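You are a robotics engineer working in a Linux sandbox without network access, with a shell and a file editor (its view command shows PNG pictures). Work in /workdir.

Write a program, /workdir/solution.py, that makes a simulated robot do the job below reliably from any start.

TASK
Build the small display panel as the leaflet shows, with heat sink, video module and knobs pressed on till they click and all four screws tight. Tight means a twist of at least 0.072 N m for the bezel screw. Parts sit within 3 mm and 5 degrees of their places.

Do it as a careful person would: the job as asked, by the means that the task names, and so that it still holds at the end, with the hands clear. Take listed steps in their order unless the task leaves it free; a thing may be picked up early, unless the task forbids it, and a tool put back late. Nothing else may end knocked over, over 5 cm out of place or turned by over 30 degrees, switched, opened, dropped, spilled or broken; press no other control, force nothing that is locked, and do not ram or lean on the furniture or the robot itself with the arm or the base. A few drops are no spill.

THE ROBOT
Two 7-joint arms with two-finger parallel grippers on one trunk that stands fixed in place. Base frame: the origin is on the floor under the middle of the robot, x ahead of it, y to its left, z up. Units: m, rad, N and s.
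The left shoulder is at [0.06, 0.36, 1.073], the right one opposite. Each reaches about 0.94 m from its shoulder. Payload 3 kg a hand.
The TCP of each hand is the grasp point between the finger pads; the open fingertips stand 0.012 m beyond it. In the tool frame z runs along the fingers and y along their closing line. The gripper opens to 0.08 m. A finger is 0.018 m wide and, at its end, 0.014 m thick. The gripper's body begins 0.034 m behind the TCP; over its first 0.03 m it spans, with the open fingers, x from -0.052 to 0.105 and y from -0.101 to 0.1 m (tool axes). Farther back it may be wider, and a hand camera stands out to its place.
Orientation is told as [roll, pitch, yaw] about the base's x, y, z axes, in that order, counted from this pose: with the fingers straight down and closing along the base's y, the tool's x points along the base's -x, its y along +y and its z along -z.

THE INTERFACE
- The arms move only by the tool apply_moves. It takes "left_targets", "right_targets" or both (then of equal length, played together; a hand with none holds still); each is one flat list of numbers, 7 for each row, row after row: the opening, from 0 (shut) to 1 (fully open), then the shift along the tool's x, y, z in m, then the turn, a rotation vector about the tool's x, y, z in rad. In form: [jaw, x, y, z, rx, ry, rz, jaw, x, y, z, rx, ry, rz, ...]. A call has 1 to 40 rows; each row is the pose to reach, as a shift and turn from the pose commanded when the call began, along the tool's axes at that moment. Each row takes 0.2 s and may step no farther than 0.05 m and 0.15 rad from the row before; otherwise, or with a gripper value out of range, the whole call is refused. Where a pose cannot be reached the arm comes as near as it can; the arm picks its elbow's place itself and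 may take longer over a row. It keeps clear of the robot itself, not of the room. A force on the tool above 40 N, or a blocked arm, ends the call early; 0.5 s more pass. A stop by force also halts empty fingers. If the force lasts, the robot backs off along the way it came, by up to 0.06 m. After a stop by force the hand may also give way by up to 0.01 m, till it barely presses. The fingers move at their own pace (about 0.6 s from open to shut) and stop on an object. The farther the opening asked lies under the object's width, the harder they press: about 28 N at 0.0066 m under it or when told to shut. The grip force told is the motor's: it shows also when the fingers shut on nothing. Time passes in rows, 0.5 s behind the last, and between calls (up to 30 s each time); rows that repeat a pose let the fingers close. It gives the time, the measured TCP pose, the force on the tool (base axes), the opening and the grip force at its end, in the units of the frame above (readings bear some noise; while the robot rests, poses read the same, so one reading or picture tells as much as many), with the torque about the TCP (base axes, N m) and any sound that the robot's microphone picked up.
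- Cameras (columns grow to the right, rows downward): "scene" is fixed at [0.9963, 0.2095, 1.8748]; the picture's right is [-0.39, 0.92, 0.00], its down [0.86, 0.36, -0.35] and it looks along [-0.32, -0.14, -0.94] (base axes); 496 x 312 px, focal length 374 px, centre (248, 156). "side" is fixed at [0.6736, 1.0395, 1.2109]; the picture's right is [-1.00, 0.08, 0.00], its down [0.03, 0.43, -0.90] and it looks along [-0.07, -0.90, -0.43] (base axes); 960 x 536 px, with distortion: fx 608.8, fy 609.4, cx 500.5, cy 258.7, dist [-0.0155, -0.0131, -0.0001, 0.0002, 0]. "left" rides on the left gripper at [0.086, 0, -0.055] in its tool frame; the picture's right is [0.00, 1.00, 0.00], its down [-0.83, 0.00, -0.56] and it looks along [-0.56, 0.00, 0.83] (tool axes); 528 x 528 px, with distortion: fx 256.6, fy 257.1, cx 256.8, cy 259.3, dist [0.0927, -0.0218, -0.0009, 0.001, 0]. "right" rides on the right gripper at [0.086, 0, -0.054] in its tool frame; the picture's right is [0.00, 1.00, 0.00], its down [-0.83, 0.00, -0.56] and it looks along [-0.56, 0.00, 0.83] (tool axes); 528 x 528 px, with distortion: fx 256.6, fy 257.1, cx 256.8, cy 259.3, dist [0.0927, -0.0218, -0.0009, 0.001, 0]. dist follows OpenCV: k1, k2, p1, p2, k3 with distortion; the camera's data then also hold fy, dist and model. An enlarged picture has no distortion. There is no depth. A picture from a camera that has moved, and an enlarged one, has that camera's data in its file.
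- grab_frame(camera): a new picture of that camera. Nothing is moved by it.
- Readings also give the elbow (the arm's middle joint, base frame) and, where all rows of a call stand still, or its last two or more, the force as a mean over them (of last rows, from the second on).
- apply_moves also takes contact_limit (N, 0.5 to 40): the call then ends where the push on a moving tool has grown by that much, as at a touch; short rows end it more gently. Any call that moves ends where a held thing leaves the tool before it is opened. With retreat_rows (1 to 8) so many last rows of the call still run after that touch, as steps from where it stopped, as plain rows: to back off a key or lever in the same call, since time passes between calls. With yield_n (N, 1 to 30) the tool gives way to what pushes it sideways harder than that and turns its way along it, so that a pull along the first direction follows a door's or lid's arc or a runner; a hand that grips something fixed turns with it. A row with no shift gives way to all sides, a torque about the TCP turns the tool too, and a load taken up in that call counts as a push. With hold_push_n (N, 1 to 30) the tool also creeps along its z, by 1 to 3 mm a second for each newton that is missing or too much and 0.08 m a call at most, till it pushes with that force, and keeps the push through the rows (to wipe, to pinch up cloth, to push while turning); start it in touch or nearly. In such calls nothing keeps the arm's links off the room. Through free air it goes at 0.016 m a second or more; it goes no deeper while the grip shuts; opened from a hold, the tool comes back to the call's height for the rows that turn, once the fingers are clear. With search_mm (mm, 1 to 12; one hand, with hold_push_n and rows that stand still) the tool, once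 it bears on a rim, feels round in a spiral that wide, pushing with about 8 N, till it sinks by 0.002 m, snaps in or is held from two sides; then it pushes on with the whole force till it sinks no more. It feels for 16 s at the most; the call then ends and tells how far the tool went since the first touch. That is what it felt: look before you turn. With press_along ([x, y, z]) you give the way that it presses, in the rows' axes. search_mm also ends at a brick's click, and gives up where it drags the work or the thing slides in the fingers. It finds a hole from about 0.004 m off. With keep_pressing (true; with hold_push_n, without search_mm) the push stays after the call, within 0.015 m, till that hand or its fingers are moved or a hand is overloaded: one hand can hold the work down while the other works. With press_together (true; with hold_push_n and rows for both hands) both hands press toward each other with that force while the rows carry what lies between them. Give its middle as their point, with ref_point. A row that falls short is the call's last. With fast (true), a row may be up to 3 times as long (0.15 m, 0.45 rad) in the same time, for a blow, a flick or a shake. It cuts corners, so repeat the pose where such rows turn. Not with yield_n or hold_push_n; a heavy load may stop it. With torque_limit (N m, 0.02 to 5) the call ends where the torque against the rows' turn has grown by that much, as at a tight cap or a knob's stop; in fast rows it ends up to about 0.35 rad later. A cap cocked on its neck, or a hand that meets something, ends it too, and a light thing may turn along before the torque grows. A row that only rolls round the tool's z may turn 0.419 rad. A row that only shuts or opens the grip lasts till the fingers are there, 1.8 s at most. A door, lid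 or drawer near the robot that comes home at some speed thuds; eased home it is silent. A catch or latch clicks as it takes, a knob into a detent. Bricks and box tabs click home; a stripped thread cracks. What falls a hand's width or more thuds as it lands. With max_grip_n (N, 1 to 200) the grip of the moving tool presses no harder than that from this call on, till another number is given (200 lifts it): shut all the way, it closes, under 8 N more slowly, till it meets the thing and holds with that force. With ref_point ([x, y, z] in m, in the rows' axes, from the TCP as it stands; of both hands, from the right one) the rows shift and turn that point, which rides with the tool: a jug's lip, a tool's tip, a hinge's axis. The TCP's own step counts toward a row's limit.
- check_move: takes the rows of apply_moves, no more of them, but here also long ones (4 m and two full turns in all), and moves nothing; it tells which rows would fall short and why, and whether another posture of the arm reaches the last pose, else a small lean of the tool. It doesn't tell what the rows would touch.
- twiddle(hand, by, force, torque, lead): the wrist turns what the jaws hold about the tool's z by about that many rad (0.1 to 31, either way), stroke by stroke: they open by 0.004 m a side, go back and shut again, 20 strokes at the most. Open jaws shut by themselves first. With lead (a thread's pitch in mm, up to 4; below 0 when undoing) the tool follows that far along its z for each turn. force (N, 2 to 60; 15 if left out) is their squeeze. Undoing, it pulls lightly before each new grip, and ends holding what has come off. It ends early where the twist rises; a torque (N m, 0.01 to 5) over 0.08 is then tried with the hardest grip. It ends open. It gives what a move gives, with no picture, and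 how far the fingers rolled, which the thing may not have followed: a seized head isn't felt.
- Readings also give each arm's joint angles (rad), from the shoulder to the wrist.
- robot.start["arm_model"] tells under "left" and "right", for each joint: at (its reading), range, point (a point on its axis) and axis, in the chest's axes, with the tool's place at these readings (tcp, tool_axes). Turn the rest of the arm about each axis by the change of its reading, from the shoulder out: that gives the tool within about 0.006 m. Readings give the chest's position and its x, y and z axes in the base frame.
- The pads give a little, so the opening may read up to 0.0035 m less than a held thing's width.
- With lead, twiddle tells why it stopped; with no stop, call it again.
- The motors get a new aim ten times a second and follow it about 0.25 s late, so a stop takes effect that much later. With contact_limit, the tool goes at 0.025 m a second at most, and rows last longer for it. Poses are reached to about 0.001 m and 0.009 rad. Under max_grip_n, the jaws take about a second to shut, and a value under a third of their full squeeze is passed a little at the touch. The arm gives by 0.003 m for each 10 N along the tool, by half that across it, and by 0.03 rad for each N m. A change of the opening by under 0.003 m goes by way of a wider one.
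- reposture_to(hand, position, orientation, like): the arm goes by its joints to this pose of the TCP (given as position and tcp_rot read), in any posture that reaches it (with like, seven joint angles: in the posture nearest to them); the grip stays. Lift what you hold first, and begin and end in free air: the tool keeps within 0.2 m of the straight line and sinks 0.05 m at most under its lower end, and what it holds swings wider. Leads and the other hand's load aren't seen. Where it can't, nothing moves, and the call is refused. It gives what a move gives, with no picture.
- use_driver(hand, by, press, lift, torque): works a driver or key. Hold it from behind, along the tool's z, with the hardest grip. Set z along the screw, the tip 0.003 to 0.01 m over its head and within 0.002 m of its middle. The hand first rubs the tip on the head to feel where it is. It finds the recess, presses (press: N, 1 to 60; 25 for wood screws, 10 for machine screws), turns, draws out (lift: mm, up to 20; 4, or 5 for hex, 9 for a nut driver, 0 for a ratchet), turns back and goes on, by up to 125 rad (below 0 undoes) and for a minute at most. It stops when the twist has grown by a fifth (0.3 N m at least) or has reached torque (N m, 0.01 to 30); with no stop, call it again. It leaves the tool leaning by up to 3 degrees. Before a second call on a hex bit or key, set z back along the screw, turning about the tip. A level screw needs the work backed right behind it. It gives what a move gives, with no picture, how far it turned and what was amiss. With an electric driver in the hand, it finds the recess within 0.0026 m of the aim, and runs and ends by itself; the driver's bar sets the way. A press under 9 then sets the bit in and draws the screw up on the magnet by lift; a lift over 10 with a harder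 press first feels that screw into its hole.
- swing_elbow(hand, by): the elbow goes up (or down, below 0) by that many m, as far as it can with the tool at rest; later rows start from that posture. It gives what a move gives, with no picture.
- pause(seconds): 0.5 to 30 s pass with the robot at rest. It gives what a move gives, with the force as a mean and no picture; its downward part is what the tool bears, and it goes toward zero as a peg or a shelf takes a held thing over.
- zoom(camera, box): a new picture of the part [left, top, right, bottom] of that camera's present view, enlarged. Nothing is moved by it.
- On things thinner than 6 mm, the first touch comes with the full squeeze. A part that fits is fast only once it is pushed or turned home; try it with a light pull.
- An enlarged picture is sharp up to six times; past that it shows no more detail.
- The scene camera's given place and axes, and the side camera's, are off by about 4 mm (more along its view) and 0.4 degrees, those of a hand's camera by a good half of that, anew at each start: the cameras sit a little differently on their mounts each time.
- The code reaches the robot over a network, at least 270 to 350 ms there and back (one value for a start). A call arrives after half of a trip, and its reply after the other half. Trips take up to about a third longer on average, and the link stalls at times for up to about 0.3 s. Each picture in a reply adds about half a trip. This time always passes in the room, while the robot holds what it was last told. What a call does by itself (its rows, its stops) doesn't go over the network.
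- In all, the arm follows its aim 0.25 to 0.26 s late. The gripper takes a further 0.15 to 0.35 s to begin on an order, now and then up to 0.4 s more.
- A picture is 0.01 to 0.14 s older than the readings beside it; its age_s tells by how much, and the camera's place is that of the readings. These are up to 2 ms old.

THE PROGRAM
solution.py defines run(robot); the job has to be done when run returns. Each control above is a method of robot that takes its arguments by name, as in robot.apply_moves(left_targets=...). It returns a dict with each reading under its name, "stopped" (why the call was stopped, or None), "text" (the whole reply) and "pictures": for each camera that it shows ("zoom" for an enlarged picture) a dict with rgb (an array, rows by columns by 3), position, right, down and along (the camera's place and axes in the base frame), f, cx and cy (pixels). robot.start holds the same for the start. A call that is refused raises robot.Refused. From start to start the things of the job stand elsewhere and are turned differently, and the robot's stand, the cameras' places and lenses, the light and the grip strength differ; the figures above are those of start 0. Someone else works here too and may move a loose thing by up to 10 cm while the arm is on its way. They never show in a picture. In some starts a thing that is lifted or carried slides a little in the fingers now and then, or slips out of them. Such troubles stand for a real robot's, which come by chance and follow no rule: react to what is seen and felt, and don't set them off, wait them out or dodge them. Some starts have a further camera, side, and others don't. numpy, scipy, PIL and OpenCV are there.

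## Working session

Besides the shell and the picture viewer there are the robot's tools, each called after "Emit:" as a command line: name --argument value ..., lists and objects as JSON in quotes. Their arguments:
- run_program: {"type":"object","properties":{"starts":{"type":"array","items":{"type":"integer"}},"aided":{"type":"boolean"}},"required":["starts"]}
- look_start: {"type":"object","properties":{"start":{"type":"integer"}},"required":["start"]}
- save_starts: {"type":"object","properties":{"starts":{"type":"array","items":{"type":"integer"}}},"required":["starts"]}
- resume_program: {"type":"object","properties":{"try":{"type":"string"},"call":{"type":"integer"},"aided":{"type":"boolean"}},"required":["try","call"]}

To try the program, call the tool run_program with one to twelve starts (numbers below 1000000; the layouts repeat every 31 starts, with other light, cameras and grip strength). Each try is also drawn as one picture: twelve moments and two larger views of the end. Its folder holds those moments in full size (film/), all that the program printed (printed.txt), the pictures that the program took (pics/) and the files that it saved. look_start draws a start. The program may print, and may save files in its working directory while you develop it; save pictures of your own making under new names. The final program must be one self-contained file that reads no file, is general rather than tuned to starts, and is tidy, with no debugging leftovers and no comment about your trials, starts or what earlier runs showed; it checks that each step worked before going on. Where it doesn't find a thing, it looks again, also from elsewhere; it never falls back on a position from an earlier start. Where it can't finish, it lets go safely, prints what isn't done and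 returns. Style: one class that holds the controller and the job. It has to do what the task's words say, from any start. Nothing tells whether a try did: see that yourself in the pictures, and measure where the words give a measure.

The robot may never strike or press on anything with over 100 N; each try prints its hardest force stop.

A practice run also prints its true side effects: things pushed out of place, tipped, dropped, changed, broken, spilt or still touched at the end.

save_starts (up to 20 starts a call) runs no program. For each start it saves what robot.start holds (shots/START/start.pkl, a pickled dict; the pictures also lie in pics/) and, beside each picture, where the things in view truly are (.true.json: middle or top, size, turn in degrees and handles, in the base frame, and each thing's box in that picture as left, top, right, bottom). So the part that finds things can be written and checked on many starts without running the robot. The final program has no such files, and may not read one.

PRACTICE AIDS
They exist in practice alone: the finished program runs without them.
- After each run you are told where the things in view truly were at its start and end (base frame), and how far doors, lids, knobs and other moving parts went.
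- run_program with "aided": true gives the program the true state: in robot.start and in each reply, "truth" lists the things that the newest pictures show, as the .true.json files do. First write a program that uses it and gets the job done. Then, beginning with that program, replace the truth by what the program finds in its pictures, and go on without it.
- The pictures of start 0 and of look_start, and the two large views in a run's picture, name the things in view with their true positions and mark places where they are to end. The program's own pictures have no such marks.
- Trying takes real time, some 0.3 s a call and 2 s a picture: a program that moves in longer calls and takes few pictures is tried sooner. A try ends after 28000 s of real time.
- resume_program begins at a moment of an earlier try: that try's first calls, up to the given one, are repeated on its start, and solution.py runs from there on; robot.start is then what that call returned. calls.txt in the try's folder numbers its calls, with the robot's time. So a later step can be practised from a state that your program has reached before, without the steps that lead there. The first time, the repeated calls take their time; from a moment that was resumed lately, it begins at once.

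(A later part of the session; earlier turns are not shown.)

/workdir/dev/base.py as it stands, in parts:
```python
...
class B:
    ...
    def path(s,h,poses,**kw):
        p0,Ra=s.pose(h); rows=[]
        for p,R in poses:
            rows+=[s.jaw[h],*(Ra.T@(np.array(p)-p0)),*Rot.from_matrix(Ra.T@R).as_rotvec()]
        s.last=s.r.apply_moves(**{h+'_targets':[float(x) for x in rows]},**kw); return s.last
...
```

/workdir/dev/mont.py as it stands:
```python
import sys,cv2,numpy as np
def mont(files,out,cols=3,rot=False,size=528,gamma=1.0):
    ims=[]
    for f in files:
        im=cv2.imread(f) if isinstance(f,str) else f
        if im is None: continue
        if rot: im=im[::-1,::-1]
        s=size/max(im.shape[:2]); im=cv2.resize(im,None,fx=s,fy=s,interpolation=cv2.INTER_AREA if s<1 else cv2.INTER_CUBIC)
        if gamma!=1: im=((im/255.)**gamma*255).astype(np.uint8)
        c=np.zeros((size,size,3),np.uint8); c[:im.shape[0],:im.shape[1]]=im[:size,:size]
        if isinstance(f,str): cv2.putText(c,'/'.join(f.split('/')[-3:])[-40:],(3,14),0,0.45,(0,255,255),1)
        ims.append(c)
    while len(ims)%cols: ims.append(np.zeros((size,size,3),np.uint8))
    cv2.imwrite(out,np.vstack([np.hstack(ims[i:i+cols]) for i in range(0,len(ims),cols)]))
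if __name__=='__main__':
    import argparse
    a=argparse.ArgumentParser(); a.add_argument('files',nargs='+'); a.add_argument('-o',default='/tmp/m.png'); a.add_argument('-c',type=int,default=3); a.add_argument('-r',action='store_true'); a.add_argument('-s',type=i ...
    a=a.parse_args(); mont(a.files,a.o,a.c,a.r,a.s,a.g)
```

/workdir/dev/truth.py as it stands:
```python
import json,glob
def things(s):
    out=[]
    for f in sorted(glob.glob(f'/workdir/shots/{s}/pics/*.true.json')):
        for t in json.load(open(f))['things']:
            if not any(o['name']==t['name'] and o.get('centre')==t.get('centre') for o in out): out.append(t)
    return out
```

Emit:
run_program --starts '[10,11,12,13,14,15,16,17,18,19]' --aided true

```text
start 10: the program ran to its end; ended at 53 s after 52 calls; force stops 0; side effects: none; picture: runs/020_start10/film.png
truly, at the start (base frame, m): main board middle [0.647, 0.499, 0.758], turned -89.0 degrees; round speaker middle [0.603, -0.257, 0.747], turned -14.0 degrees; display module middle [0.727, 0.5, 0.758], turned -89.0 degrees; panel bezel middle [0.888, 0.424, 0.762], turned -101.0 degrees; heat sink middle [0.635, -0.009, 0.746], turned -100.0 degrees; video module middle [0.716, -0.073, 0.749], turned -90.0 degrees; bezel screw middle [0.585, -0.059, 0.748], turned 17.0 degrees; bezel screw middle [0.604, -0.353, 0.748], turned 42.0 degrees; bezel screw middle [0.597, -0.166, 0.748], turned -32.0 degrees; bezel screw middle [0.684, 0.095, 0.748], turned -164.0 degrees; control knob middle [0.649, 0.164, 0.749], turned -132.0 degrees; control knob middle [0.887, -0.34, 0.749], turned 95.0 degrees; display rest middle [0.687, 0.5, 0.746], turned -89.0 degrees; panel housing middle [0.795, 0.14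, 0.784], turned -90.0 degrees; bezel rest middle [0.888, 0.424, 0.749], turned -101.0 degrees
truly, at the end (base frame, m): main board middle [0.647, 0.499, 0.758], turned -89.0 degrees; round speaker middle [0.603, -0.257, 0.747], turned -14.0 degrees; display module middle [0.727, 0.5, 0.758], turned -89.0 degrees; panel bezel middle [0.888, 0.424, 0.762], turned -101.0 degrees; heat sink middle [0.635, -0.009, 0.746], turned -100.0 degrees; video module middle [0.716, -0.073, 0.749], turned -90.0 degrees; bezel screw middle [0.585, -0.059, 0.748], turned 17.0 degrees; bezel screw middle [0.604, -0.353, 0.748], turned 42.0 degrees; bezel screw middle [0.597, -0.166, 0.748], turned -32.0 degrees; bezel screw middle [0.684, 0.095, 0.748], turned -164.0 degrees; control knob middle [0.649, 0.164, 0.749], turned -132.0 degrees; control knob middle [0.887, -0.34, 0.749], turned 95.0 degrees; electric cross screwdriver middle [0.918, -0.06, 0.899], turned -89.0 degrees; way bar (green end pushed in: it drives in; red: o middle [0.913, -0.06, 0.848], slid to 0.005 (shut -0.005, open 0.005); small parts board middle [0.705, -0.19, 0.745], turned -90.0 degrees; cross screwdriver middle [0.829, -0.16, 0.755], turned -87.0 degrees
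truly, parts that move: way bar (green end pushed in: it drives in; red: o slides from -5 (shut) to 5 (open) mm: 5 at the start, 5 to 5 on the way, 5 at the end; electric cross screwdriver shaft turns from 0 (shut) to 360 (open) degrees: 0 at the start, 0 to 0 on the way, 0 at the end
38

start 11: the program ran to its end; ended at 55 s after 51 calls; force stops 0; side effects: none; picture: runs/020_start11/film.png
truly, at the start (base frame, m): main board middle [0.61, 0.429, 0.758], turned -97.0 degrees; round speaker middle [0.544, -0.138, 0.747], turned -15.0 degrees; display module middle [0.689, 0.42, 0.758], turned -97.0 degrees; panel bezel middle [0.878, 0.455, 0.762], turned -109.0 degrees; heat sink middle [0.567, -0.237, 0.754], turned -7.0 degrees; video module middle [0.635, -0.038, 0.747], turned 36.0 degrees; bezel screw middle [0.537, -0.029, 0.748], turned 102.0 degrees; bezel screw middle [0.852, -0.086, 0.748], turned -122.0 degrees; bezel screw middle [0.648, 0.148, 0.743], turned -70.0 degrees; bezel screw middle [0.856, -0.359, 0.748], turned -179.0 degrees; control knob middle [0.572, -0.067, 0.749], turned -169.0 degrees; control knob middle [0.649, -0.384, 0.749], turned 79.0 degrees; display rest middle [0.649, 0.425, 0.746], turned -97.0 degrees; electric cross screwdriver middle [0.86, -0.191, 0.899], turned -78.0 degrees; small parts board middle [0.655, -0.24, 0.745], turned -90.0 degrees; way bar (green end pushed in: it drives in; red: o middle [0.856, -0.191, 0.848], slid to 0.005 (shut -0.005, open 0.005)
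truly, at the end (base frame, m): main board middle [0.61, 0.429, 0.758], turned -97.0 degrees; round speaker middle [0.544, -0.138, 0.747], turned -15.0 degrees; display module middle [0.689, 0.42, 0.758], turned -97.0 degrees; panel bezel middle [0.878, 0.455, 0.762], turned -109.0 degrees; heat sink middle [0.567, -0.237, 0.754], turned -7.0 degrees; video module middle [0.635, -0.038, 0.747], turned 36.0 degrees; bezel screw middle [0.537, -0.029, 0.748], turned 102.0 degrees; bezel screw middle [0.852, -0.086, 0.748], turned -122.0 degrees; bezel screw middle [0.648, 0.148, 0.743], turned -70.0 degrees; bezel screw middle [0.856, -0.359, 0.748], turned -179.0 degrees; control knob middle [0.572, -0.067, 0.749], turned -169.0 degrees; control knob middle [0.649, -0.384, 0.749], turned 79.0 degrees; electric cross screwdriver middle [0.86, -0.191, 0.899], turned -78.0 degrees; way bar (green end pushed in: it drives in; red: o middle [0.856, -0.191, 0.848], slid to 0.005 (shut -0.005, open 0.005); small parts board middle [0.655, -0.24, 0.745], turned -90.0 degrees; electric cross screwdriver shaft middle [0.861, -0.19, 0.795], turned to 0.0 degrees (shut 0.0, open 360.0)
truly, parts that move: way bar (green end pushed in: it drives in; red: o slides from -5 (shut) to 5 (open) mm: 5 at the start, 5 to 5 on the way, 5 at the end; electric cross screwdriver shaft turns from 0 (shut) to 360 (open) degrees: 0 at the start, 0 to 0 on the way, 0 at the end
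37

start 12: the program ran to its end; ended at 51 s after 48 calls; force stops 0; side effects: none; picture: runs/020_start12/film.png
truly, at the start (base frame, m): main board middle [0.65, 0.324, 0.758], turned -91.0 degrees; round speaker middle [0.622, -0.139, 0.747], turned 87.0 degrees; display module middle [0.73, 0.323, 0.758], turned -91.0 degrees; panel bezel middle [0.859, 0.349, 0.762], turned -85.0 degrees; heat sink middle [0.624, -0.075, 0.746], turned 68.0 degrees; video module middle [0.616, -0.24, 0.748], turned -176.0 degrees; bezel screw middle [0.723, -0.437, 0.748], turned 24.0 degrees; bezel screw middle [0.812, -0.303, 0.748], turned -121.0 degrees; bezel screw middle [0.59, -0.189, 0.748], turned 159.0 degrees; bezel screw middle [0.627, -0.427, 0.748], turned -26.0 degrees; control knob middle [0.875, -0.158, 0.749], turned -50.0 degrees; control knob middle [0.667, -0.497, 0.749], turned 142.0 degrees; display rest middle [0.69, 0.324, 0.746], turned -91.0 degrees; panel housing middle [0.795, 0.04, 0.784], turned -90.0 degrees; small parts board middle [0.705, -0.29, 0.745], turned -90.0 degrees; bezel rest middle [0.859, 0.349, 0.749], turned -85.0 degrees
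truly, at the end (base frame, m): main board middle [0.65, 0.324, 0.758], turned -91.0 degrees; round speaker middle [0.622, -0.139, 0.747], turned 87.0 degrees; display module middle [0.73, 0.323, 0.758], turned -91.0 degrees; panel bezel middle [0.859, 0.349, 0.762], turned -85.0 degrees; heat sink middle [0.624, -0.075, 0.746], turned 68.0 degrees; video module middle [0.616, -0.24, 0.748], turned -176.0 degrees; bezel screw middle [0.723, -0.437, 0.748], turned 24.0 degrees; bezel screw middle [0.812, -0.303, 0.748], turned -121.0 degrees; bezel screw middle [0.59, -0.189, 0.748], turned 159.0 degrees; bezel screw middle [0.627, -0.427, 0.748], turned -26.0 degrees; control knob middle [0.875, -0.158, 0.749], turned -50.0 degrees; control knob middle [0.667, -0.497, 0.749], turned 142.0 degrees; small parts board middle [0.705, -0.29, 0.745], turned -90.0 degrees; electric cross screwdriver middle [1.021, -0.244, 0.899], turned -101.0 degrees; panel housing middle [0.795, 0.04, 0.784], turned -90.0 degrees; cross screwdriver middle [0.897, -0.296, 0.755], turned -115.0 degrees
truly, parts that move: way bar (green end pushed in: it drives in; red: o slides from -5 (shut) to 5 (open) mm: 5 at the start, 5 to 5 on the way, 5 at the end; electric cross screwdriver shaft turns from 0 (shut) to 360 (open) degrees: 0 at the start, 0 to 0 on the way, 0 at the end
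34

start 13: the program ran to its end; ended at 49 s after 48 calls; force stops 0; side effects: none; picture: runs/020_start13/film.png
truly, at the start (base frame, m): main board middle [0.537, 0.307, 0.758], turned -92.0 degrees; round speaker middle [0.582, -0.341, 0.758], turned -104.0 degrees; display module middle [0.617, 0.304, 0.758], turned -92.0 degrees; panel bezel middle [0.756, 0.357, 0.762], turned -84.0 degrees; heat sink middle [0.526, -0.006, 0.746], turned -160.0 degrees; video module middle [0.539, -0.514, 0.747], turned 94.0 degrees; bezel screw middle [0.661, -0.477, 0.748], turned 152.0 degrees; bezel screw middle [0.55, -0.082, 0.748], turned 61.0 degrees; bezel screw middle [0.523, -0.167, 0.748], turned -94.0 degrees; bezel screw middle [0.725, -0.492, 0.748], turned -26.0 degrees; control knob middle [0.854, 0.029, 0.749], turned 119.0 degrees; control knob middle [0.564, -0.155, 0.749], turned 89.0 degrees; small parts board middle [0.59, -0.329, 0.745], turned -88.0 degrees; panel housing middle [0.695, -0.01, 0.784], turned -90.0 degrees; display rest middle [0.577, 0.306, 0.746], turned -92.0 degrees; bezel rest middle [0.756, 0.357, 0.749], turned -84.0 degrees
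truly, at the end (base frame, m): main board middle [0.537, 0.307, 0.758], turned -92.0 degrees; round speaker middle [0.582, -0.341, 0.758], turned -104.0 degrees; display module middle [0.617, 0.304, 0.758], turned -92.0 degrees; panel bezel middle [0.756, 0.357, 0.762], turned -84.0 degrees; heat sink middle [0.526, -0.006, 0.746], turned -160.0 degrees; video module middle [0.539, -0.514, 0.747], turned 94.0 degrees; bezel screw middle [0.661, -0.477, 0.748], turned 152.0 degrees; bezel screw middle [0.55, -0.082, 0.748], turned 61.0 degrees; bezel screw middle [0.523, -0.167, 0.748], turned -94.0 degrees; bezel screw middle [0.725, -0.492, 0.748], turned -26.0 degrees; control knob middle [0.854, 0.029, 0.749], turned 119.0 degrees; control knob middle [0.564, -0.155, 0.749], turned 89.0 degrees; electric cross screwdriver middle [0.832, -0.177, 0.899], turned -90.0 degrees; way bar (green end pushed in: it drives in; red: o middle [0.827, -0.177, 0.848], slid to 0.005 (shut -0.005, open 0.005); small parts board middle [0.59, -0.329, 0.745], turned -88.0 degrees; cross screwdriver middle [0.719, -0.338, 0.755], turned -83.0 degrees
truly, parts that move: way bar (green end pushed in: it drives in; red: o slides from -5 (shut) to 5 (open) mm: 5 at the start, 5 to 5 on the way, 5 at the end; electric cross screwdriver shaft turns from 0 (shut) to 360 (open) degrees: 0 at the start, 0 to 0 on the way, 0 at the end
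34

start 14: the program ran to its end; ended at 50 s after 51 calls; force stops 0; side effects: none; picture: runs/020_start14/film.png
truly, at the start (base frame, m): main board middle [0.597, 0.345, 0.758], turned -95.0 degrees; round speaker middle [0.684, -0.259, 0.758], turned 117.0 degrees; display module middle [0.677, 0.339, 0.758], turned -95.0 degrees; panel bezel middle [0.861, 0.36, 0.762], turned -114.0 degrees; heat sink middle [0.719, -0.551, 0.746], turned -25.0 degrees; video module middle [0.546, -0.402, 0.747], turned 157.0 degrees; bezel screw middle [0.625, -0.105, 0.748], turned -147.0 degrees; bezel screw middle [0.585, -0.135, 0.748], turned -178.0 degrees; bezel screw middle [0.569, -0.192, 0.748], turned 111.0 degrees; bezel screw middle [0.619, -0.53, 0.748], turned 11.0 degrees; control knob middle [0.601, 0.012, 0.749], turned -107.0 degrees; control knob middle [0.726, -0.426, 0.76], turned -147.0 degrees; small parts board middle [0.655, -0.34, 0.745], turned -90.0 degrees; display rest middle [0.637, 0.342, 0.746], turned -95.0 degrees; electric cross screwdriver middle [0.869, -0.271, 0.899], turned -104.0 degrees; cross screwdriver middle [0.786, -0.328, 0.755], turned -91.0 degrees
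truly, at the end (base frame, m): main board middle [0.597, 0.345, 0.758], turned -95.0 degrees; round speaker middle [0.684, -0.259, 0.758], turned 117.0 degrees; display module middle [0.677, 0.339, 0.758], turned -95.0 degrees; panel bezel middle [0.861, 0.36, 0.762], turned -114.0 degrees; heat sink middle [0.719, -0.551, 0.746], turned -25.0 degrees; video module middle [0.546, -0.402, 0.747], turned 157.0 degrees; bezel screw middle [0.625, -0.105, 0.748], turned -147.0 degrees; bezel screw middle [0.585, -0.135, 0.748], turned -178.0 degrees; bezel screw middle [0.569, -0.192, 0.748], turned 111.0 degrees; bezel screw middle [0.619, -0.53, 0.748], turned 11.0 degrees; control knob middle [0.601, 0.012, 0.749], turned -107.0 degrees; control knob middle [0.726, -0.426, 0.76], turned -147.0 degrees; electric cross screwdriver middle [0.869, -0.271, 0.899], turned -104.0 degrees; way bar (green end pushed in: it drives in; red: o middle [0.864, -0.27, 0.848], slid to 0.005 (shut -0.005, open 0.005); small parts board middle [0.655, -0.34, 0.745], turned -90.0 degrees; electric cross screwdriver shaft middle [0.869, -0.271, 0.795], turned to 0.0 degrees (shut 0.0, open 360.0)
truly, parts that move: way bar (green end pushed in: it drives in; red: o slides from -5 (shut) to 5 (open) mm: 5 at the start, 5 to 5 on the way, 5 at the end; electric cross screwdriver shaft turns from 0 (shut) to 360 (open) degrees: 0 at the start, 0 to 0 on the way, 0 at the end
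37

start 15: the program ran to its end; ended at 53 s after 51 calls; force stops 0; side effects: none; picture: runs/020_start15/film.png
truly, at the start (base frame, m): main board middle [0.539, 0.406, 0.758], turned -91.0 degrees; round speaker middle [0.59, -0.348, 0.758], turned -27.0 degrees; display module middle [0.619, 0.405, 0.758], turned -91.0 degrees; panel bezel middle [0.793, 0.426, 0.762], turned -86.0 degrees; heat sink middle [0.709, -0.415, 0.746], turned 84.0 degrees; video module middle [0.526, -0.41, 0.747], turned 134.0 degrees; bezel screw middle [0.578, -0.042, 0.748], turned -127.0 degrees; bezel screw middle [0.819, 0.006, 0.748], turned -176.0 degrees; bezel screw middle [0.637, -0.081, 0.748], turned -44.0 degrees; bezel screw middle [0.503, -0.234, 0.748], turned 65.0 degrees; control knob middle [0.557, 0.09, 0.749], turned -151.0 degrees; control knob middle [0.555, 0.006, 0.749], turned 139.0 degrees; electric cross screwdriver middle [0.872, -0.21, 0.899], turned -118.0 degrees; way bar (green end pushed in: it drives in; red: o middle [0.868, -0.208, 0.848], slid to 0.005 (shut -0.005, open 0.005); electric cross screwdriver shaft middle [0.873, -0.211, 0.795], turned to 0.0 degrees (shut 0.0, open 360.0); small parts board middle [0.605, -0.24, 0.745], turned -90.0 degrees
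truly, at the end (base frame, m): main board middle [0.539, 0.406, 0.758], turned -91.0 degrees; round speaker middle [0.59, -0.348, 0.758], turned -27.0 degrees; display module middle [0.619, 0.405, 0.758], turned -91.0 degrees; panel bezel middle [0.793, 0.426, 0.762], turned -86.0 degrees; heat sink middle [0.709, -0.415, 0.746], turned 84.0 degrees; video module middle [0.526, -0.41, 0.747], turned 134.0 degrees; bezel screw middle [0.578, -0.042, 0.748], turned -127.0 degrees; bezel screw middle [0.819, 0.006, 0.748], turned -176.0 degrees; bezel screw middle [0.637, -0.081, 0.748], turned -44.0 degrees; bezel screw middle [0.503, -0.234, 0.748], turned 65.0 degrees; control knob middle [0.557, 0.09, 0.749], turned -151.0 degrees; control knob middle [0.555, 0.006, 0.749], turned 139.0 degrees; electric cross screwdriver middle [0.872, -0.21, 0.899], turned -118.0 degrees; display rest middle [0.579, 0.405, 0.746], turned -91.0 degrees; small parts board middle [0.605, -0.24, 0.745], turned -90.0 degrees; way bar (green end pushed in: it drives in; red: o middle [0.868, -0.208, 0.848], slid to 0.005 (shut -0.005, open 0.005)
truly, parts that move: way bar (green end pushed in: it drives in; red: o slides from -5 (shut) to 5 (open) mm: 5 at the start, 5 to 5 on the way, 5 at the end; electric cross screwdriver shaft turns from 0 (shut) to 360 (open) degrees: 0 at the start, 0 to 0 on the way, 0 at the end
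37

start 16: the program ran to its end; ended at 50 s after 52 calls; force stops 0; side effects: none; picture: runs/020_start16/film.png
truly, at the start (base frame, m): main board middle [0.627, 0.288, 0.758], turned -91.0 degrees; round speaker middle [0.627, -0.488, 0.747], turned -152.0 degrees; display module middle [0.707, 0.286, 0.758], turned -91.0 degrees; panel bezel middle [0.825, 0.36, 0.762], turned -89.0 degrees; heat sink middle [0.549, -0.395, 0.746], turned 117.0 degrees; video module middle [0.568, -0.087, 0.747], turned 171.0 degrees; bezel screw middle [0.597, -0.043, 0.748], turned -154.0 degrees; bezel screw middle [0.551, -0.145, 0.748], turned -153.0 degrees; bezel screw middle [0.758, -0.537, 0.748], turned 158.0 degrees; bezel screw middle [0.647, -0.063, 0.748], turned -59.0 degrees; control knob middle [0.867, 0.068, 0.749], turned 147.0 degrees; control knob middle [0.638, -0.43, 0.76], turned -69.0 degrees; display rest middle [0.667, 0.287, 0.746], turned -91.0 degrees; small parts board middle [0.655, -0.34, 0.745], turned -90.0 degrees; panel housing middle [0.745, -0.01, 0.784], turned -90.0 degrees; bezel rest middle [0.825, 0.36, 0.749], turned -89.0 degrees
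truly, at the end (base frame, m): main board middle [0.627, 0.288, 0.758], turned -91.0 degrees; round speaker middle [0.627, -0.488, 0.747], turned -152.0 degrees; display module middle [0.707, 0.286, 0.758], turned -91.0 degrees; panel bezel middle [0.825, 0.36, 0.762], turned -89.0 degrees; heat sink middle [0.549, -0.395, 0.746], turned 117.0 degrees; video module middle [0.568, -0.087, 0.747], turned 171.0 degrees; bezel screw middle [0.597, -0.043, 0.748], turned -154.0 degrees; bezel screw middle [0.551, -0.145, 0.748], turned -153.0 degrees; bezel screw middle [0.758, -0.537, 0.748], turned 158.0 degrees; bezel screw middle [0.647, -0.063, 0.748], turned -59.0 degrees; control knob middle [0.867, 0.068, 0.749], turned 147.0 degrees; control knob middle [0.638, -0.43, 0.76], turned -69.0 degrees; electric cross screwdriver middle [0.913, -0.328, 0.899], turned -110.0 degrees; small parts board middle [0.655, -0.34, 0.745], turned -90.0 degrees; way bar (green end pushed in: it drives in; red: o middle [0.909, -0.326, 0.848], slid to 0.005 (shut -0.005, open 0.005); cross screwdriver middle [0.773, -0.388, 0.755], turned -86.0 degrees
truly, parts that move: way bar (green end pushed in: it drives in; red: o slides from -5 (shut) to 5 (open) mm: 5 at the start, 5 to 5 on the way, 5 at the end; electric cross screwdriver shaft turns from 0 (shut) to 360 (open) degrees: 0 at the start, 0 to 0 on the way, 0 at the end
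38

start 17: the program ran to its end; ended at 50 s after 53 calls; force stops 0; side effects: none; picture: runs/020_start17/film.png
truly, at the start (base frame, m): main board middle [0.542, 0.455, 0.758], turned -95.0 degrees; round speaker middle [0.682, -0.391, 0.747], turned 107.0 degrees; display module middle [0.622, 0.448, 0.758], turned -95.0 degrees; panel bezel middle [0.781, 0.379, 0.762], turned -86.0 degrees; heat sink middle [0.541, -0.002, 0.746], turned 64.0 degrees; video module middle [0.655, -0.107, 0.747], turned 170.0 degrees; bezel screw middle [0.501, -0.258, 0.748], turned 150.0 degrees; bezel screw middle [0.599, -0.004, 0.748], turned 101.0 degrees; bezel screw middle [0.561, -0.443, 0.748], turned -49.0 degrees; bezel screw middle [0.591, -0.398, 0.748], turned 11.0 degrees; control knob middle [0.563, -0.083, 0.749], turned 92.0 degrees; control knob middle [0.489, -0.388, 0.749], turned -38.0 degrees; electric cross screwdriver middle [0.834, -0.234, 0.899], turned -103.0 degrees; way bar (green end pushed in: it drives in; red: o middle [0.829, -0.233, 0.848], slid to 0.005 (shut -0.005, open 0.005); small parts board middle [0.605, -0.24, 0.745], turned -90.0 degrees; panel housing middle [0.695, 0.09, 0.784], turned -90.0 degrees
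truly, at the end (base frame, m): main board middle [0.542, 0.455, 0.758], turned -95.0 degrees; round speaker middle [0.682, -0.391, 0.747], turned 107.0 degrees; display module middle [0.622, 0.448, 0.758], turned -95.0 degrees; panel bezel middle [0.781, 0.379, 0.762], turned -86.0 degrees; heat sink middle [0.541, -0.002, 0.746], turned 64.0 degrees; video module middle [0.655, -0.107, 0.747], turned 170.0 degrees; bezel screw middle [0.501, -0.258, 0.748], turned 150.0 degrees; bezel screw middle [0.599, -0.004, 0.748], turned 101.0 degrees; bezel screw middle [0.561, -0.443, 0.748], turned -49.0 degrees; bezel screw middle [0.591, -0.398, 0.748], turned 11.0 degrees; control knob middle [0.563, -0.083, 0.749], turned 92.0 degrees; control knob middle [0.489, -0.388, 0.749], turned -38.0 degrees; electric cross screwdriver middle [0.834, -0.234, 0.899], turned -103.0 degrees; way bar (green end pushed in: it drives in; red: o middle [0.829, -0.233, 0.848], slid to 0.005 (shut -0.005, open 0.005); small parts board middle [0.605, -0.24, 0.745], turned -90.0 degrees; display rest middle [0.582, 0.452, 0.746], turned -95.0 degrees
truly, parts that move: way bar (green end pushed in: it drives in; red: o slides from -5 (shut) to 5 (open) mm: 5 at the start, 5 to 5 on the way, 5 at the end; electric cross screwdriver shaft turns from 0 (shut) to 360 (open) degrees: 0 at the start, 0 to 0 on the way, 0 at the end
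39

start 18: the program ran to its end; ended at 56 s after 57 calls; force stops 0; side effects: none; picture: runs/020_start18/film.png
truly, at the start (base frame, m): main board middle [0.565, 0.249, 0.758], turned -80.0 degrees; round speaker middle [0.55, -0.147, 0.747], turned -175.0 degrees; display module middle [0.644, 0.263, 0.758], turned -80.0 degrees; panel bezel middle [0.789, 0.252, 0.762], turned -86.0 degrees; heat sink middle [0.847, -0.052, 0.746], turned 114.0 degrees; video module middle [0.83, -0.246, 0.747], turned 51.0 degrees; bezel screw middle [0.493, -0.115, 0.748], turned 155.0 degrees; bezel screw middle [0.52, -0.259, 0.748], turned 79.0 degrees; bezel screw middle [0.718, -0.249, 0.748], turned -90.0 degrees; bezel screw middle [0.64, -0.264, 0.748], turned -102.0 degrees; control knob middle [0.656, -0.382, 0.76], turned 178.0 degrees; control knob middle [0.541, -0.446, 0.76], turned 116.0 degrees; display rest middle [0.605, 0.256, 0.746], turned -80.0 degrees; electric cross screwdriver middle [0.845, -0.393, 0.899], turned -76.0 degrees; way bar (green end pushed in: it drives in; red: o middle [0.841, -0.394, 0.848], slid to 0.005 (shut -0.005, open 0.005); bezel rest middle [0.789, 0.252, 0.749], turned -86.0 degrees
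truly, at the end (base frame, m): main board middle [0.565, 0.249, 0.758], turned -80.0 degrees; round speaker middle [0.55, -0.147, 0.747], turned -175.0 degrees; display module middle [0.644, 0.263, 0.758], turned -80.0 degrees; panel bezel middle [0.789, 0.252, 0.762], turned -86.0 degrees; heat sink middle [0.847, -0.052, 0.746], turned 114.0 degrees; video module middle [0.83, -0.246, 0.747], turned 51.0 degrees; bezel screw middle [0.493, -0.115, 0.748], turned 155.0 degrees; bezel screw middle [0.52, -0.259, 0.748], turned 79.0 degrees; bezel screw middle [0.718, -0.249, 0.748], turned -90.0 degrees; bezel screw middle [0.64, -0.264, 0.748], turned -102.0 degrees; control knob middle [0.656, -0.382, 0.76], turned 178.0 degrees; control knob middle [0.541, -0.446, 0.76], turned 116.0 degrees; electric cross screwdriver middle [0.845, -0.393, 0.899], turned -76.0 degrees; way bar (green end pushed in: it drives in; red: o middle [0.841, -0.394, 0.848], slid to 0.005 (shut -0.005, open 0.005); small parts board middle [0.614, -0.408, 0.745], turned -90.0 degrees; cross screwdriver middle [0.752, -0.401, 0.755], turned -93.0 degrees
truly, parts that move: way bar (green end pushed in: it drives in; red: o slides from -5 (shut) to 5 (open) mm: 5 at the start, 5 to 5 on the way, 5 at the end; electric cross screwdriver shaft turns from 0 (shut) to 360 (open) degrees: 0 at the start, 0 to 0 on the way, 0 at the end
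43

start 19: the program ran to its end; ended at 50 s after 52 calls; force stops 0; side effects: none; picture: runs/020_start19/film.png
truly, at the start (base frame, m): main board middle [0.562, 0.508, 0.758], turned -85.0 degrees; round speaker middle [0.675, -0.176, 0.758], turned -157.0 degrees; display module middle [0.641, 0.516, 0.758], turned -85.0 degrees; panel bezel middle [0.825, 0.499, 0.762], turned -84.0 degrees; heat sink middle [0.524, 0.152, 0.746], turned 161.0 degrees; video module middle [0.546, -0.002, 0.747], turned -130.0 degrees; bezel screw middle [0.703, -0.37, 0.748], turned 68.0 degrees; bezel screw middle [0.788, -0.317, 0.748], turned -118.0 degrees; bezel screw middle [0.495, -0.171, 0.748], turned 25.0 degrees; control knob middle [0.541, -0.344, 0.749], turned 62.0 degrees; control knob middle [0.516, -0.114, 0.756], turned 178.0 degrees; display rest middle [0.602, 0.512, 0.746], turned -85.0 degrees; small parts board middle [0.605, -0.19, 0.745], turned -90.0 degrees; electric cross screwdriver middle [0.856, -0.188, 0.899], turned -95.0 degrees; panel housing middle [0.695, 0.14, 0.784], turned -90.0 degrees; cross screwdriver middle [0.732, -0.19, 0.755], turned -90.0 degrees
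truly, at the end (base frame, m): main board middle [0.562, 0.508, 0.758], turned -85.0 degrees; round speaker middle [0.675, -0.176, 0.758], turned -157.0 degrees; display module middle [0.641, 0.516, 0.758], turned -85.0 degrees; panel bezel middle [0.825, 0.499, 0.762], turned -84.0 degrees; heat sink middle [0.524, 0.152, 0.746], turned 161.0 degrees; video module middle [0.546, -0.002, 0.747], turned -130.0 degrees; bezel screw middle [0.789, 0.063, 0.748], turned -127.0 degrees; bezel screw middle [0.703, -0.37, 0.748], turned 68.0 degrees; bezel screw middle [0.788, -0.317, 0.748], turned -118.0 degrees; bezel screw middle [0.495, -0.171, 0.748], turned 25.0 degrees; control knob middle [0.541, -0.344, 0.749], turned 62.0 degrees; control knob middle [0.516, -0.114, 0.756], turned 178.0 degrees; electric cross screwdriver middle [0.856, -0.188, 0.899], turned -95.0 degrees; small parts board middle [0.605, -0.19, 0.745], turned -90.0 degrees; way bar (green end pushed in: it drives in; red: o middle [0.851, -0.187, 0.848], slid to 0.005 (shut -0.005, open 0.005); cross screwdriver middle [0.732, -0.19, 0.755], turned -90.0 degrees
truly, parts that move: way bar (green end pushed in: it drives in; red: o slides from -5 (shut) to 5 (open) mm: 5 at the start, 5 to 5 on the way, 5 at the end; electric cross screwdriver shaft turns from 0 (shut) to 360 (open) degrees: 0 at the start, 0 to 0 on the way, 0 at the end
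38
```

```bash
cd /workdir && cat > dev/data.py <<'EOF'
import pickle,json,cv2,glob,numpy as np,sys
sys.path.insert(0,'/workdir/dev')
from truth import things
def rundir(s): return '/workdir/runs/%s_start%d'%('019' if s<10 else '020',s)
def loadpic(name):
    d=json.load(open(name+'.json')); d['rgb']=cv2.imread(name+'.png')[:,:,::-1].copy(); return d
def meta(s): return pickle.load(open(rundir(s)+'/meta.pkl','rb'))[0]
def alltruth(s):
    T=pickle.load(open(rundir(s)+'/meta.pkl','rb'))[1]
    out=[]
    for t in T+things(s):
        if not any(o['name']==t['name'] and np.linalg.norm(np.subtract(o['centre'],t['centre']))<0.004 for o in out): out.append(t)
    return out
EOF
python - <<'EOF'
import sys; sys.path.insert(0,'/workdir/dev')
from data import *
import collections
R=collections.defaultdict(list)
for s in range(20):
    T=alltruth(s); h=[t for t in T if t['name']=='panel housing'][0]['centre']
    d=[t for t in T if t['name']=='electric cross screwdriver'][0]
    print(s,h[:2],'drv r %.3f'%np.hypot(d['centre'][0]-.06,d['centre'][1]+.36),d['yaw'],'n screws',sum(t['name']=='bezel screw' for t in T),[(t['centre'],t['yaw']) for t in T if t['name']=='leaflet'])
    for t in T: R[t['name']].append([t['centre'][0]-h[0],t['centre'][1]-h[1],t.get('yaw',0)])
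for n,v in R.items(): v=np.array(v); print(n[:30],len(v),v.min(0).round(3),v.max(0).round(3))
EOF
```

```text
0 [0.745, 0.09] drv r 0.811 -71.0 n screws 4 [([0.995, 0.086, 0.873], -104.0)]
1 [0.745, 0.09] drv r 0.874 -82.0 n screws 4 [([1.07, 0.147, 0.873], -106.0)]
2 [0.695, -0.06] drv r 0.771 -75.0 n screws 4 [([1.028, -0.01, 0.873], -83.0)]
3 [0.745, 0.04] drv r 0.843 -74.0 n screws 4 [([1.088, 0.044, 0.873], -100.0)]
4 [0.745, -0.01] drv r 0.909 -56.0 n screws 4 [([1.048, 0.018, 0.873], -92.0)]
5 [0.745, 0.04] drv r 0.837 -104.0 n screws 4 [([1.017, 0.023, 0.873], -99.0)]
6 [0.745, 0.09] drv r 0.923 -97.0 n screws 4 [([1.04, 0.139, 0.873], -89.0)]
7 [0.795, 0.09] drv r 0.912 -86.0 n screws 4 []
8 [0.695, 0.04] drv r 0.756 -83.0 n screws 4 [([1.027, 0.135, 0.873], -104.0)]
9 [0.645, -0.01] drv r 0.742 -90.0 n screws 4 []
10 [0.795, 0.14] drv r 0.909 -89.0 n screws 4 []
11 [0.745, 0.09] drv r 0.818 -78.0 n screws 4 [([1.071, 0.075, 0.873], -90.0)]
12 [0.795, 0.04] drv r 0.968 -101.0 n screws 4 [([1.116, 0.14, 0.873], -88.0)]
13 [0.695, -0.01] drv r 0.793 -90.0 n screws 4 []
14 [0.745, -0.01] drv r 0.814 -104.0 n screws 4 [([1.064, -0.052, 0.873], -83.0)]
15 [0.695, 0.09] drv r 0.826 -118.0 n screws 4 [([0.991, 0.122, 0.873], -85.0)]
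16 [0.745, -0.01] drv r 0.854 -110.0 n screws 4 [([1.058, 0.096, 0.873], -75.0)]
17 [0.695, 0.09] drv r 0.784 -103.0 n screws 4 [([0.975, 0.074, 0.873], -93.0)]
18 [0.695, -0.06] drv r 0.786 -76.0 n screws 4 [([0.994, -0.094, 0.873], -90.0)]
19 [0.695, 0.14] drv r 0.814 -95.0 n screws 4 [([0.989, 0.113, 0.873], -96.0)]
main board 20 [ -0.158   0.284 -98.   ] [ -0.117   0.373 -80.   ]
round speaker 20 [  -0.201   -0.481 -175.   ] [-1.30e-02 -6.40e-02  1.69e+02]
display module 20 [-7.80e-02  2.81e-01 -9.80e+01] [-3.70e-02  3.76e-01 -8.00e+01]
panel bezel 20 [ 5.00e-02  2.84e-01 -1.14e+02] [  0.133   0.377 -78.   ]
heat sink 20 [  -0.196   -0.541 -167.   ] [1.52e-01 1.20e-02 1.61e+02]
video module 20 [  -0.199   -0.532 -176.   ] [ 1.35e-01 -7.70e-02  1.71e+02]
bezel screw 80 [  -0.214   -0.557 -179.   ] [1.24e-01 5.80e-02 1.77e+02]
control knob 40 [  -0.206   -0.553 -180.   ] [1.59e-01 7.80e-02 1.78e+02]
display rest 20 [ -0.118   0.284 -98.   ] [-7.70e-02  3.72e-01 -8.00e+01]
bezel rest 20 [ 5.00e-02  2.84e-01 -1.14e+02] [  0.133   0.377 -78.   ]
small parts board 20 [ -0.105  -0.348 -90.   ] [-8.10e-02 -3.14e-01 -8.30e+01]
electric cross screwdriver 20 [ 1.15e-01 -3.48e-01 -1.18e+02] [  0.226  -0.167 -56.   ]
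film bin 15 [  0.418   0.46  -90.   ] [  0.418   0.46  -90.   ]
panel housing 20 [  0.   0. -90.] [  0.   0. -90.]
leaflet 16 [ 2.50e-01 -4.20e-02 -1.06e+02] [  0.343   0.106 -75.   ]
way bar (green end pushed in:  20 [ 0.111 -0.348  0.   ] [ 0.221 -0.167  0.   ]
electric cross screwdriver sha 20 [ 0.116 -0.348  0.   ] [ 0.226 -0.167  0.   ]
tool block 17 [ 1.16e-01 -3.48e-01 -1.18e+02] [  0.178  -0.167 -71.   ]
cross screwdriver 19 [ 2.40e-02 -3.78e-01 -1.15e+02] [  0.102  -0.274 -79.   ]
```

```bash
cd /workdir
cd runs/003_start0 && python ../../dev/mont.py knob.png speaker.png screw.png video.png sink.png drv_s.png ../010_start0/d1.png ../010_start0/d4.png -o /workdir/pics/m.png -c 4 -s 480 -r -g 0.8
```

```text
(no output)
```

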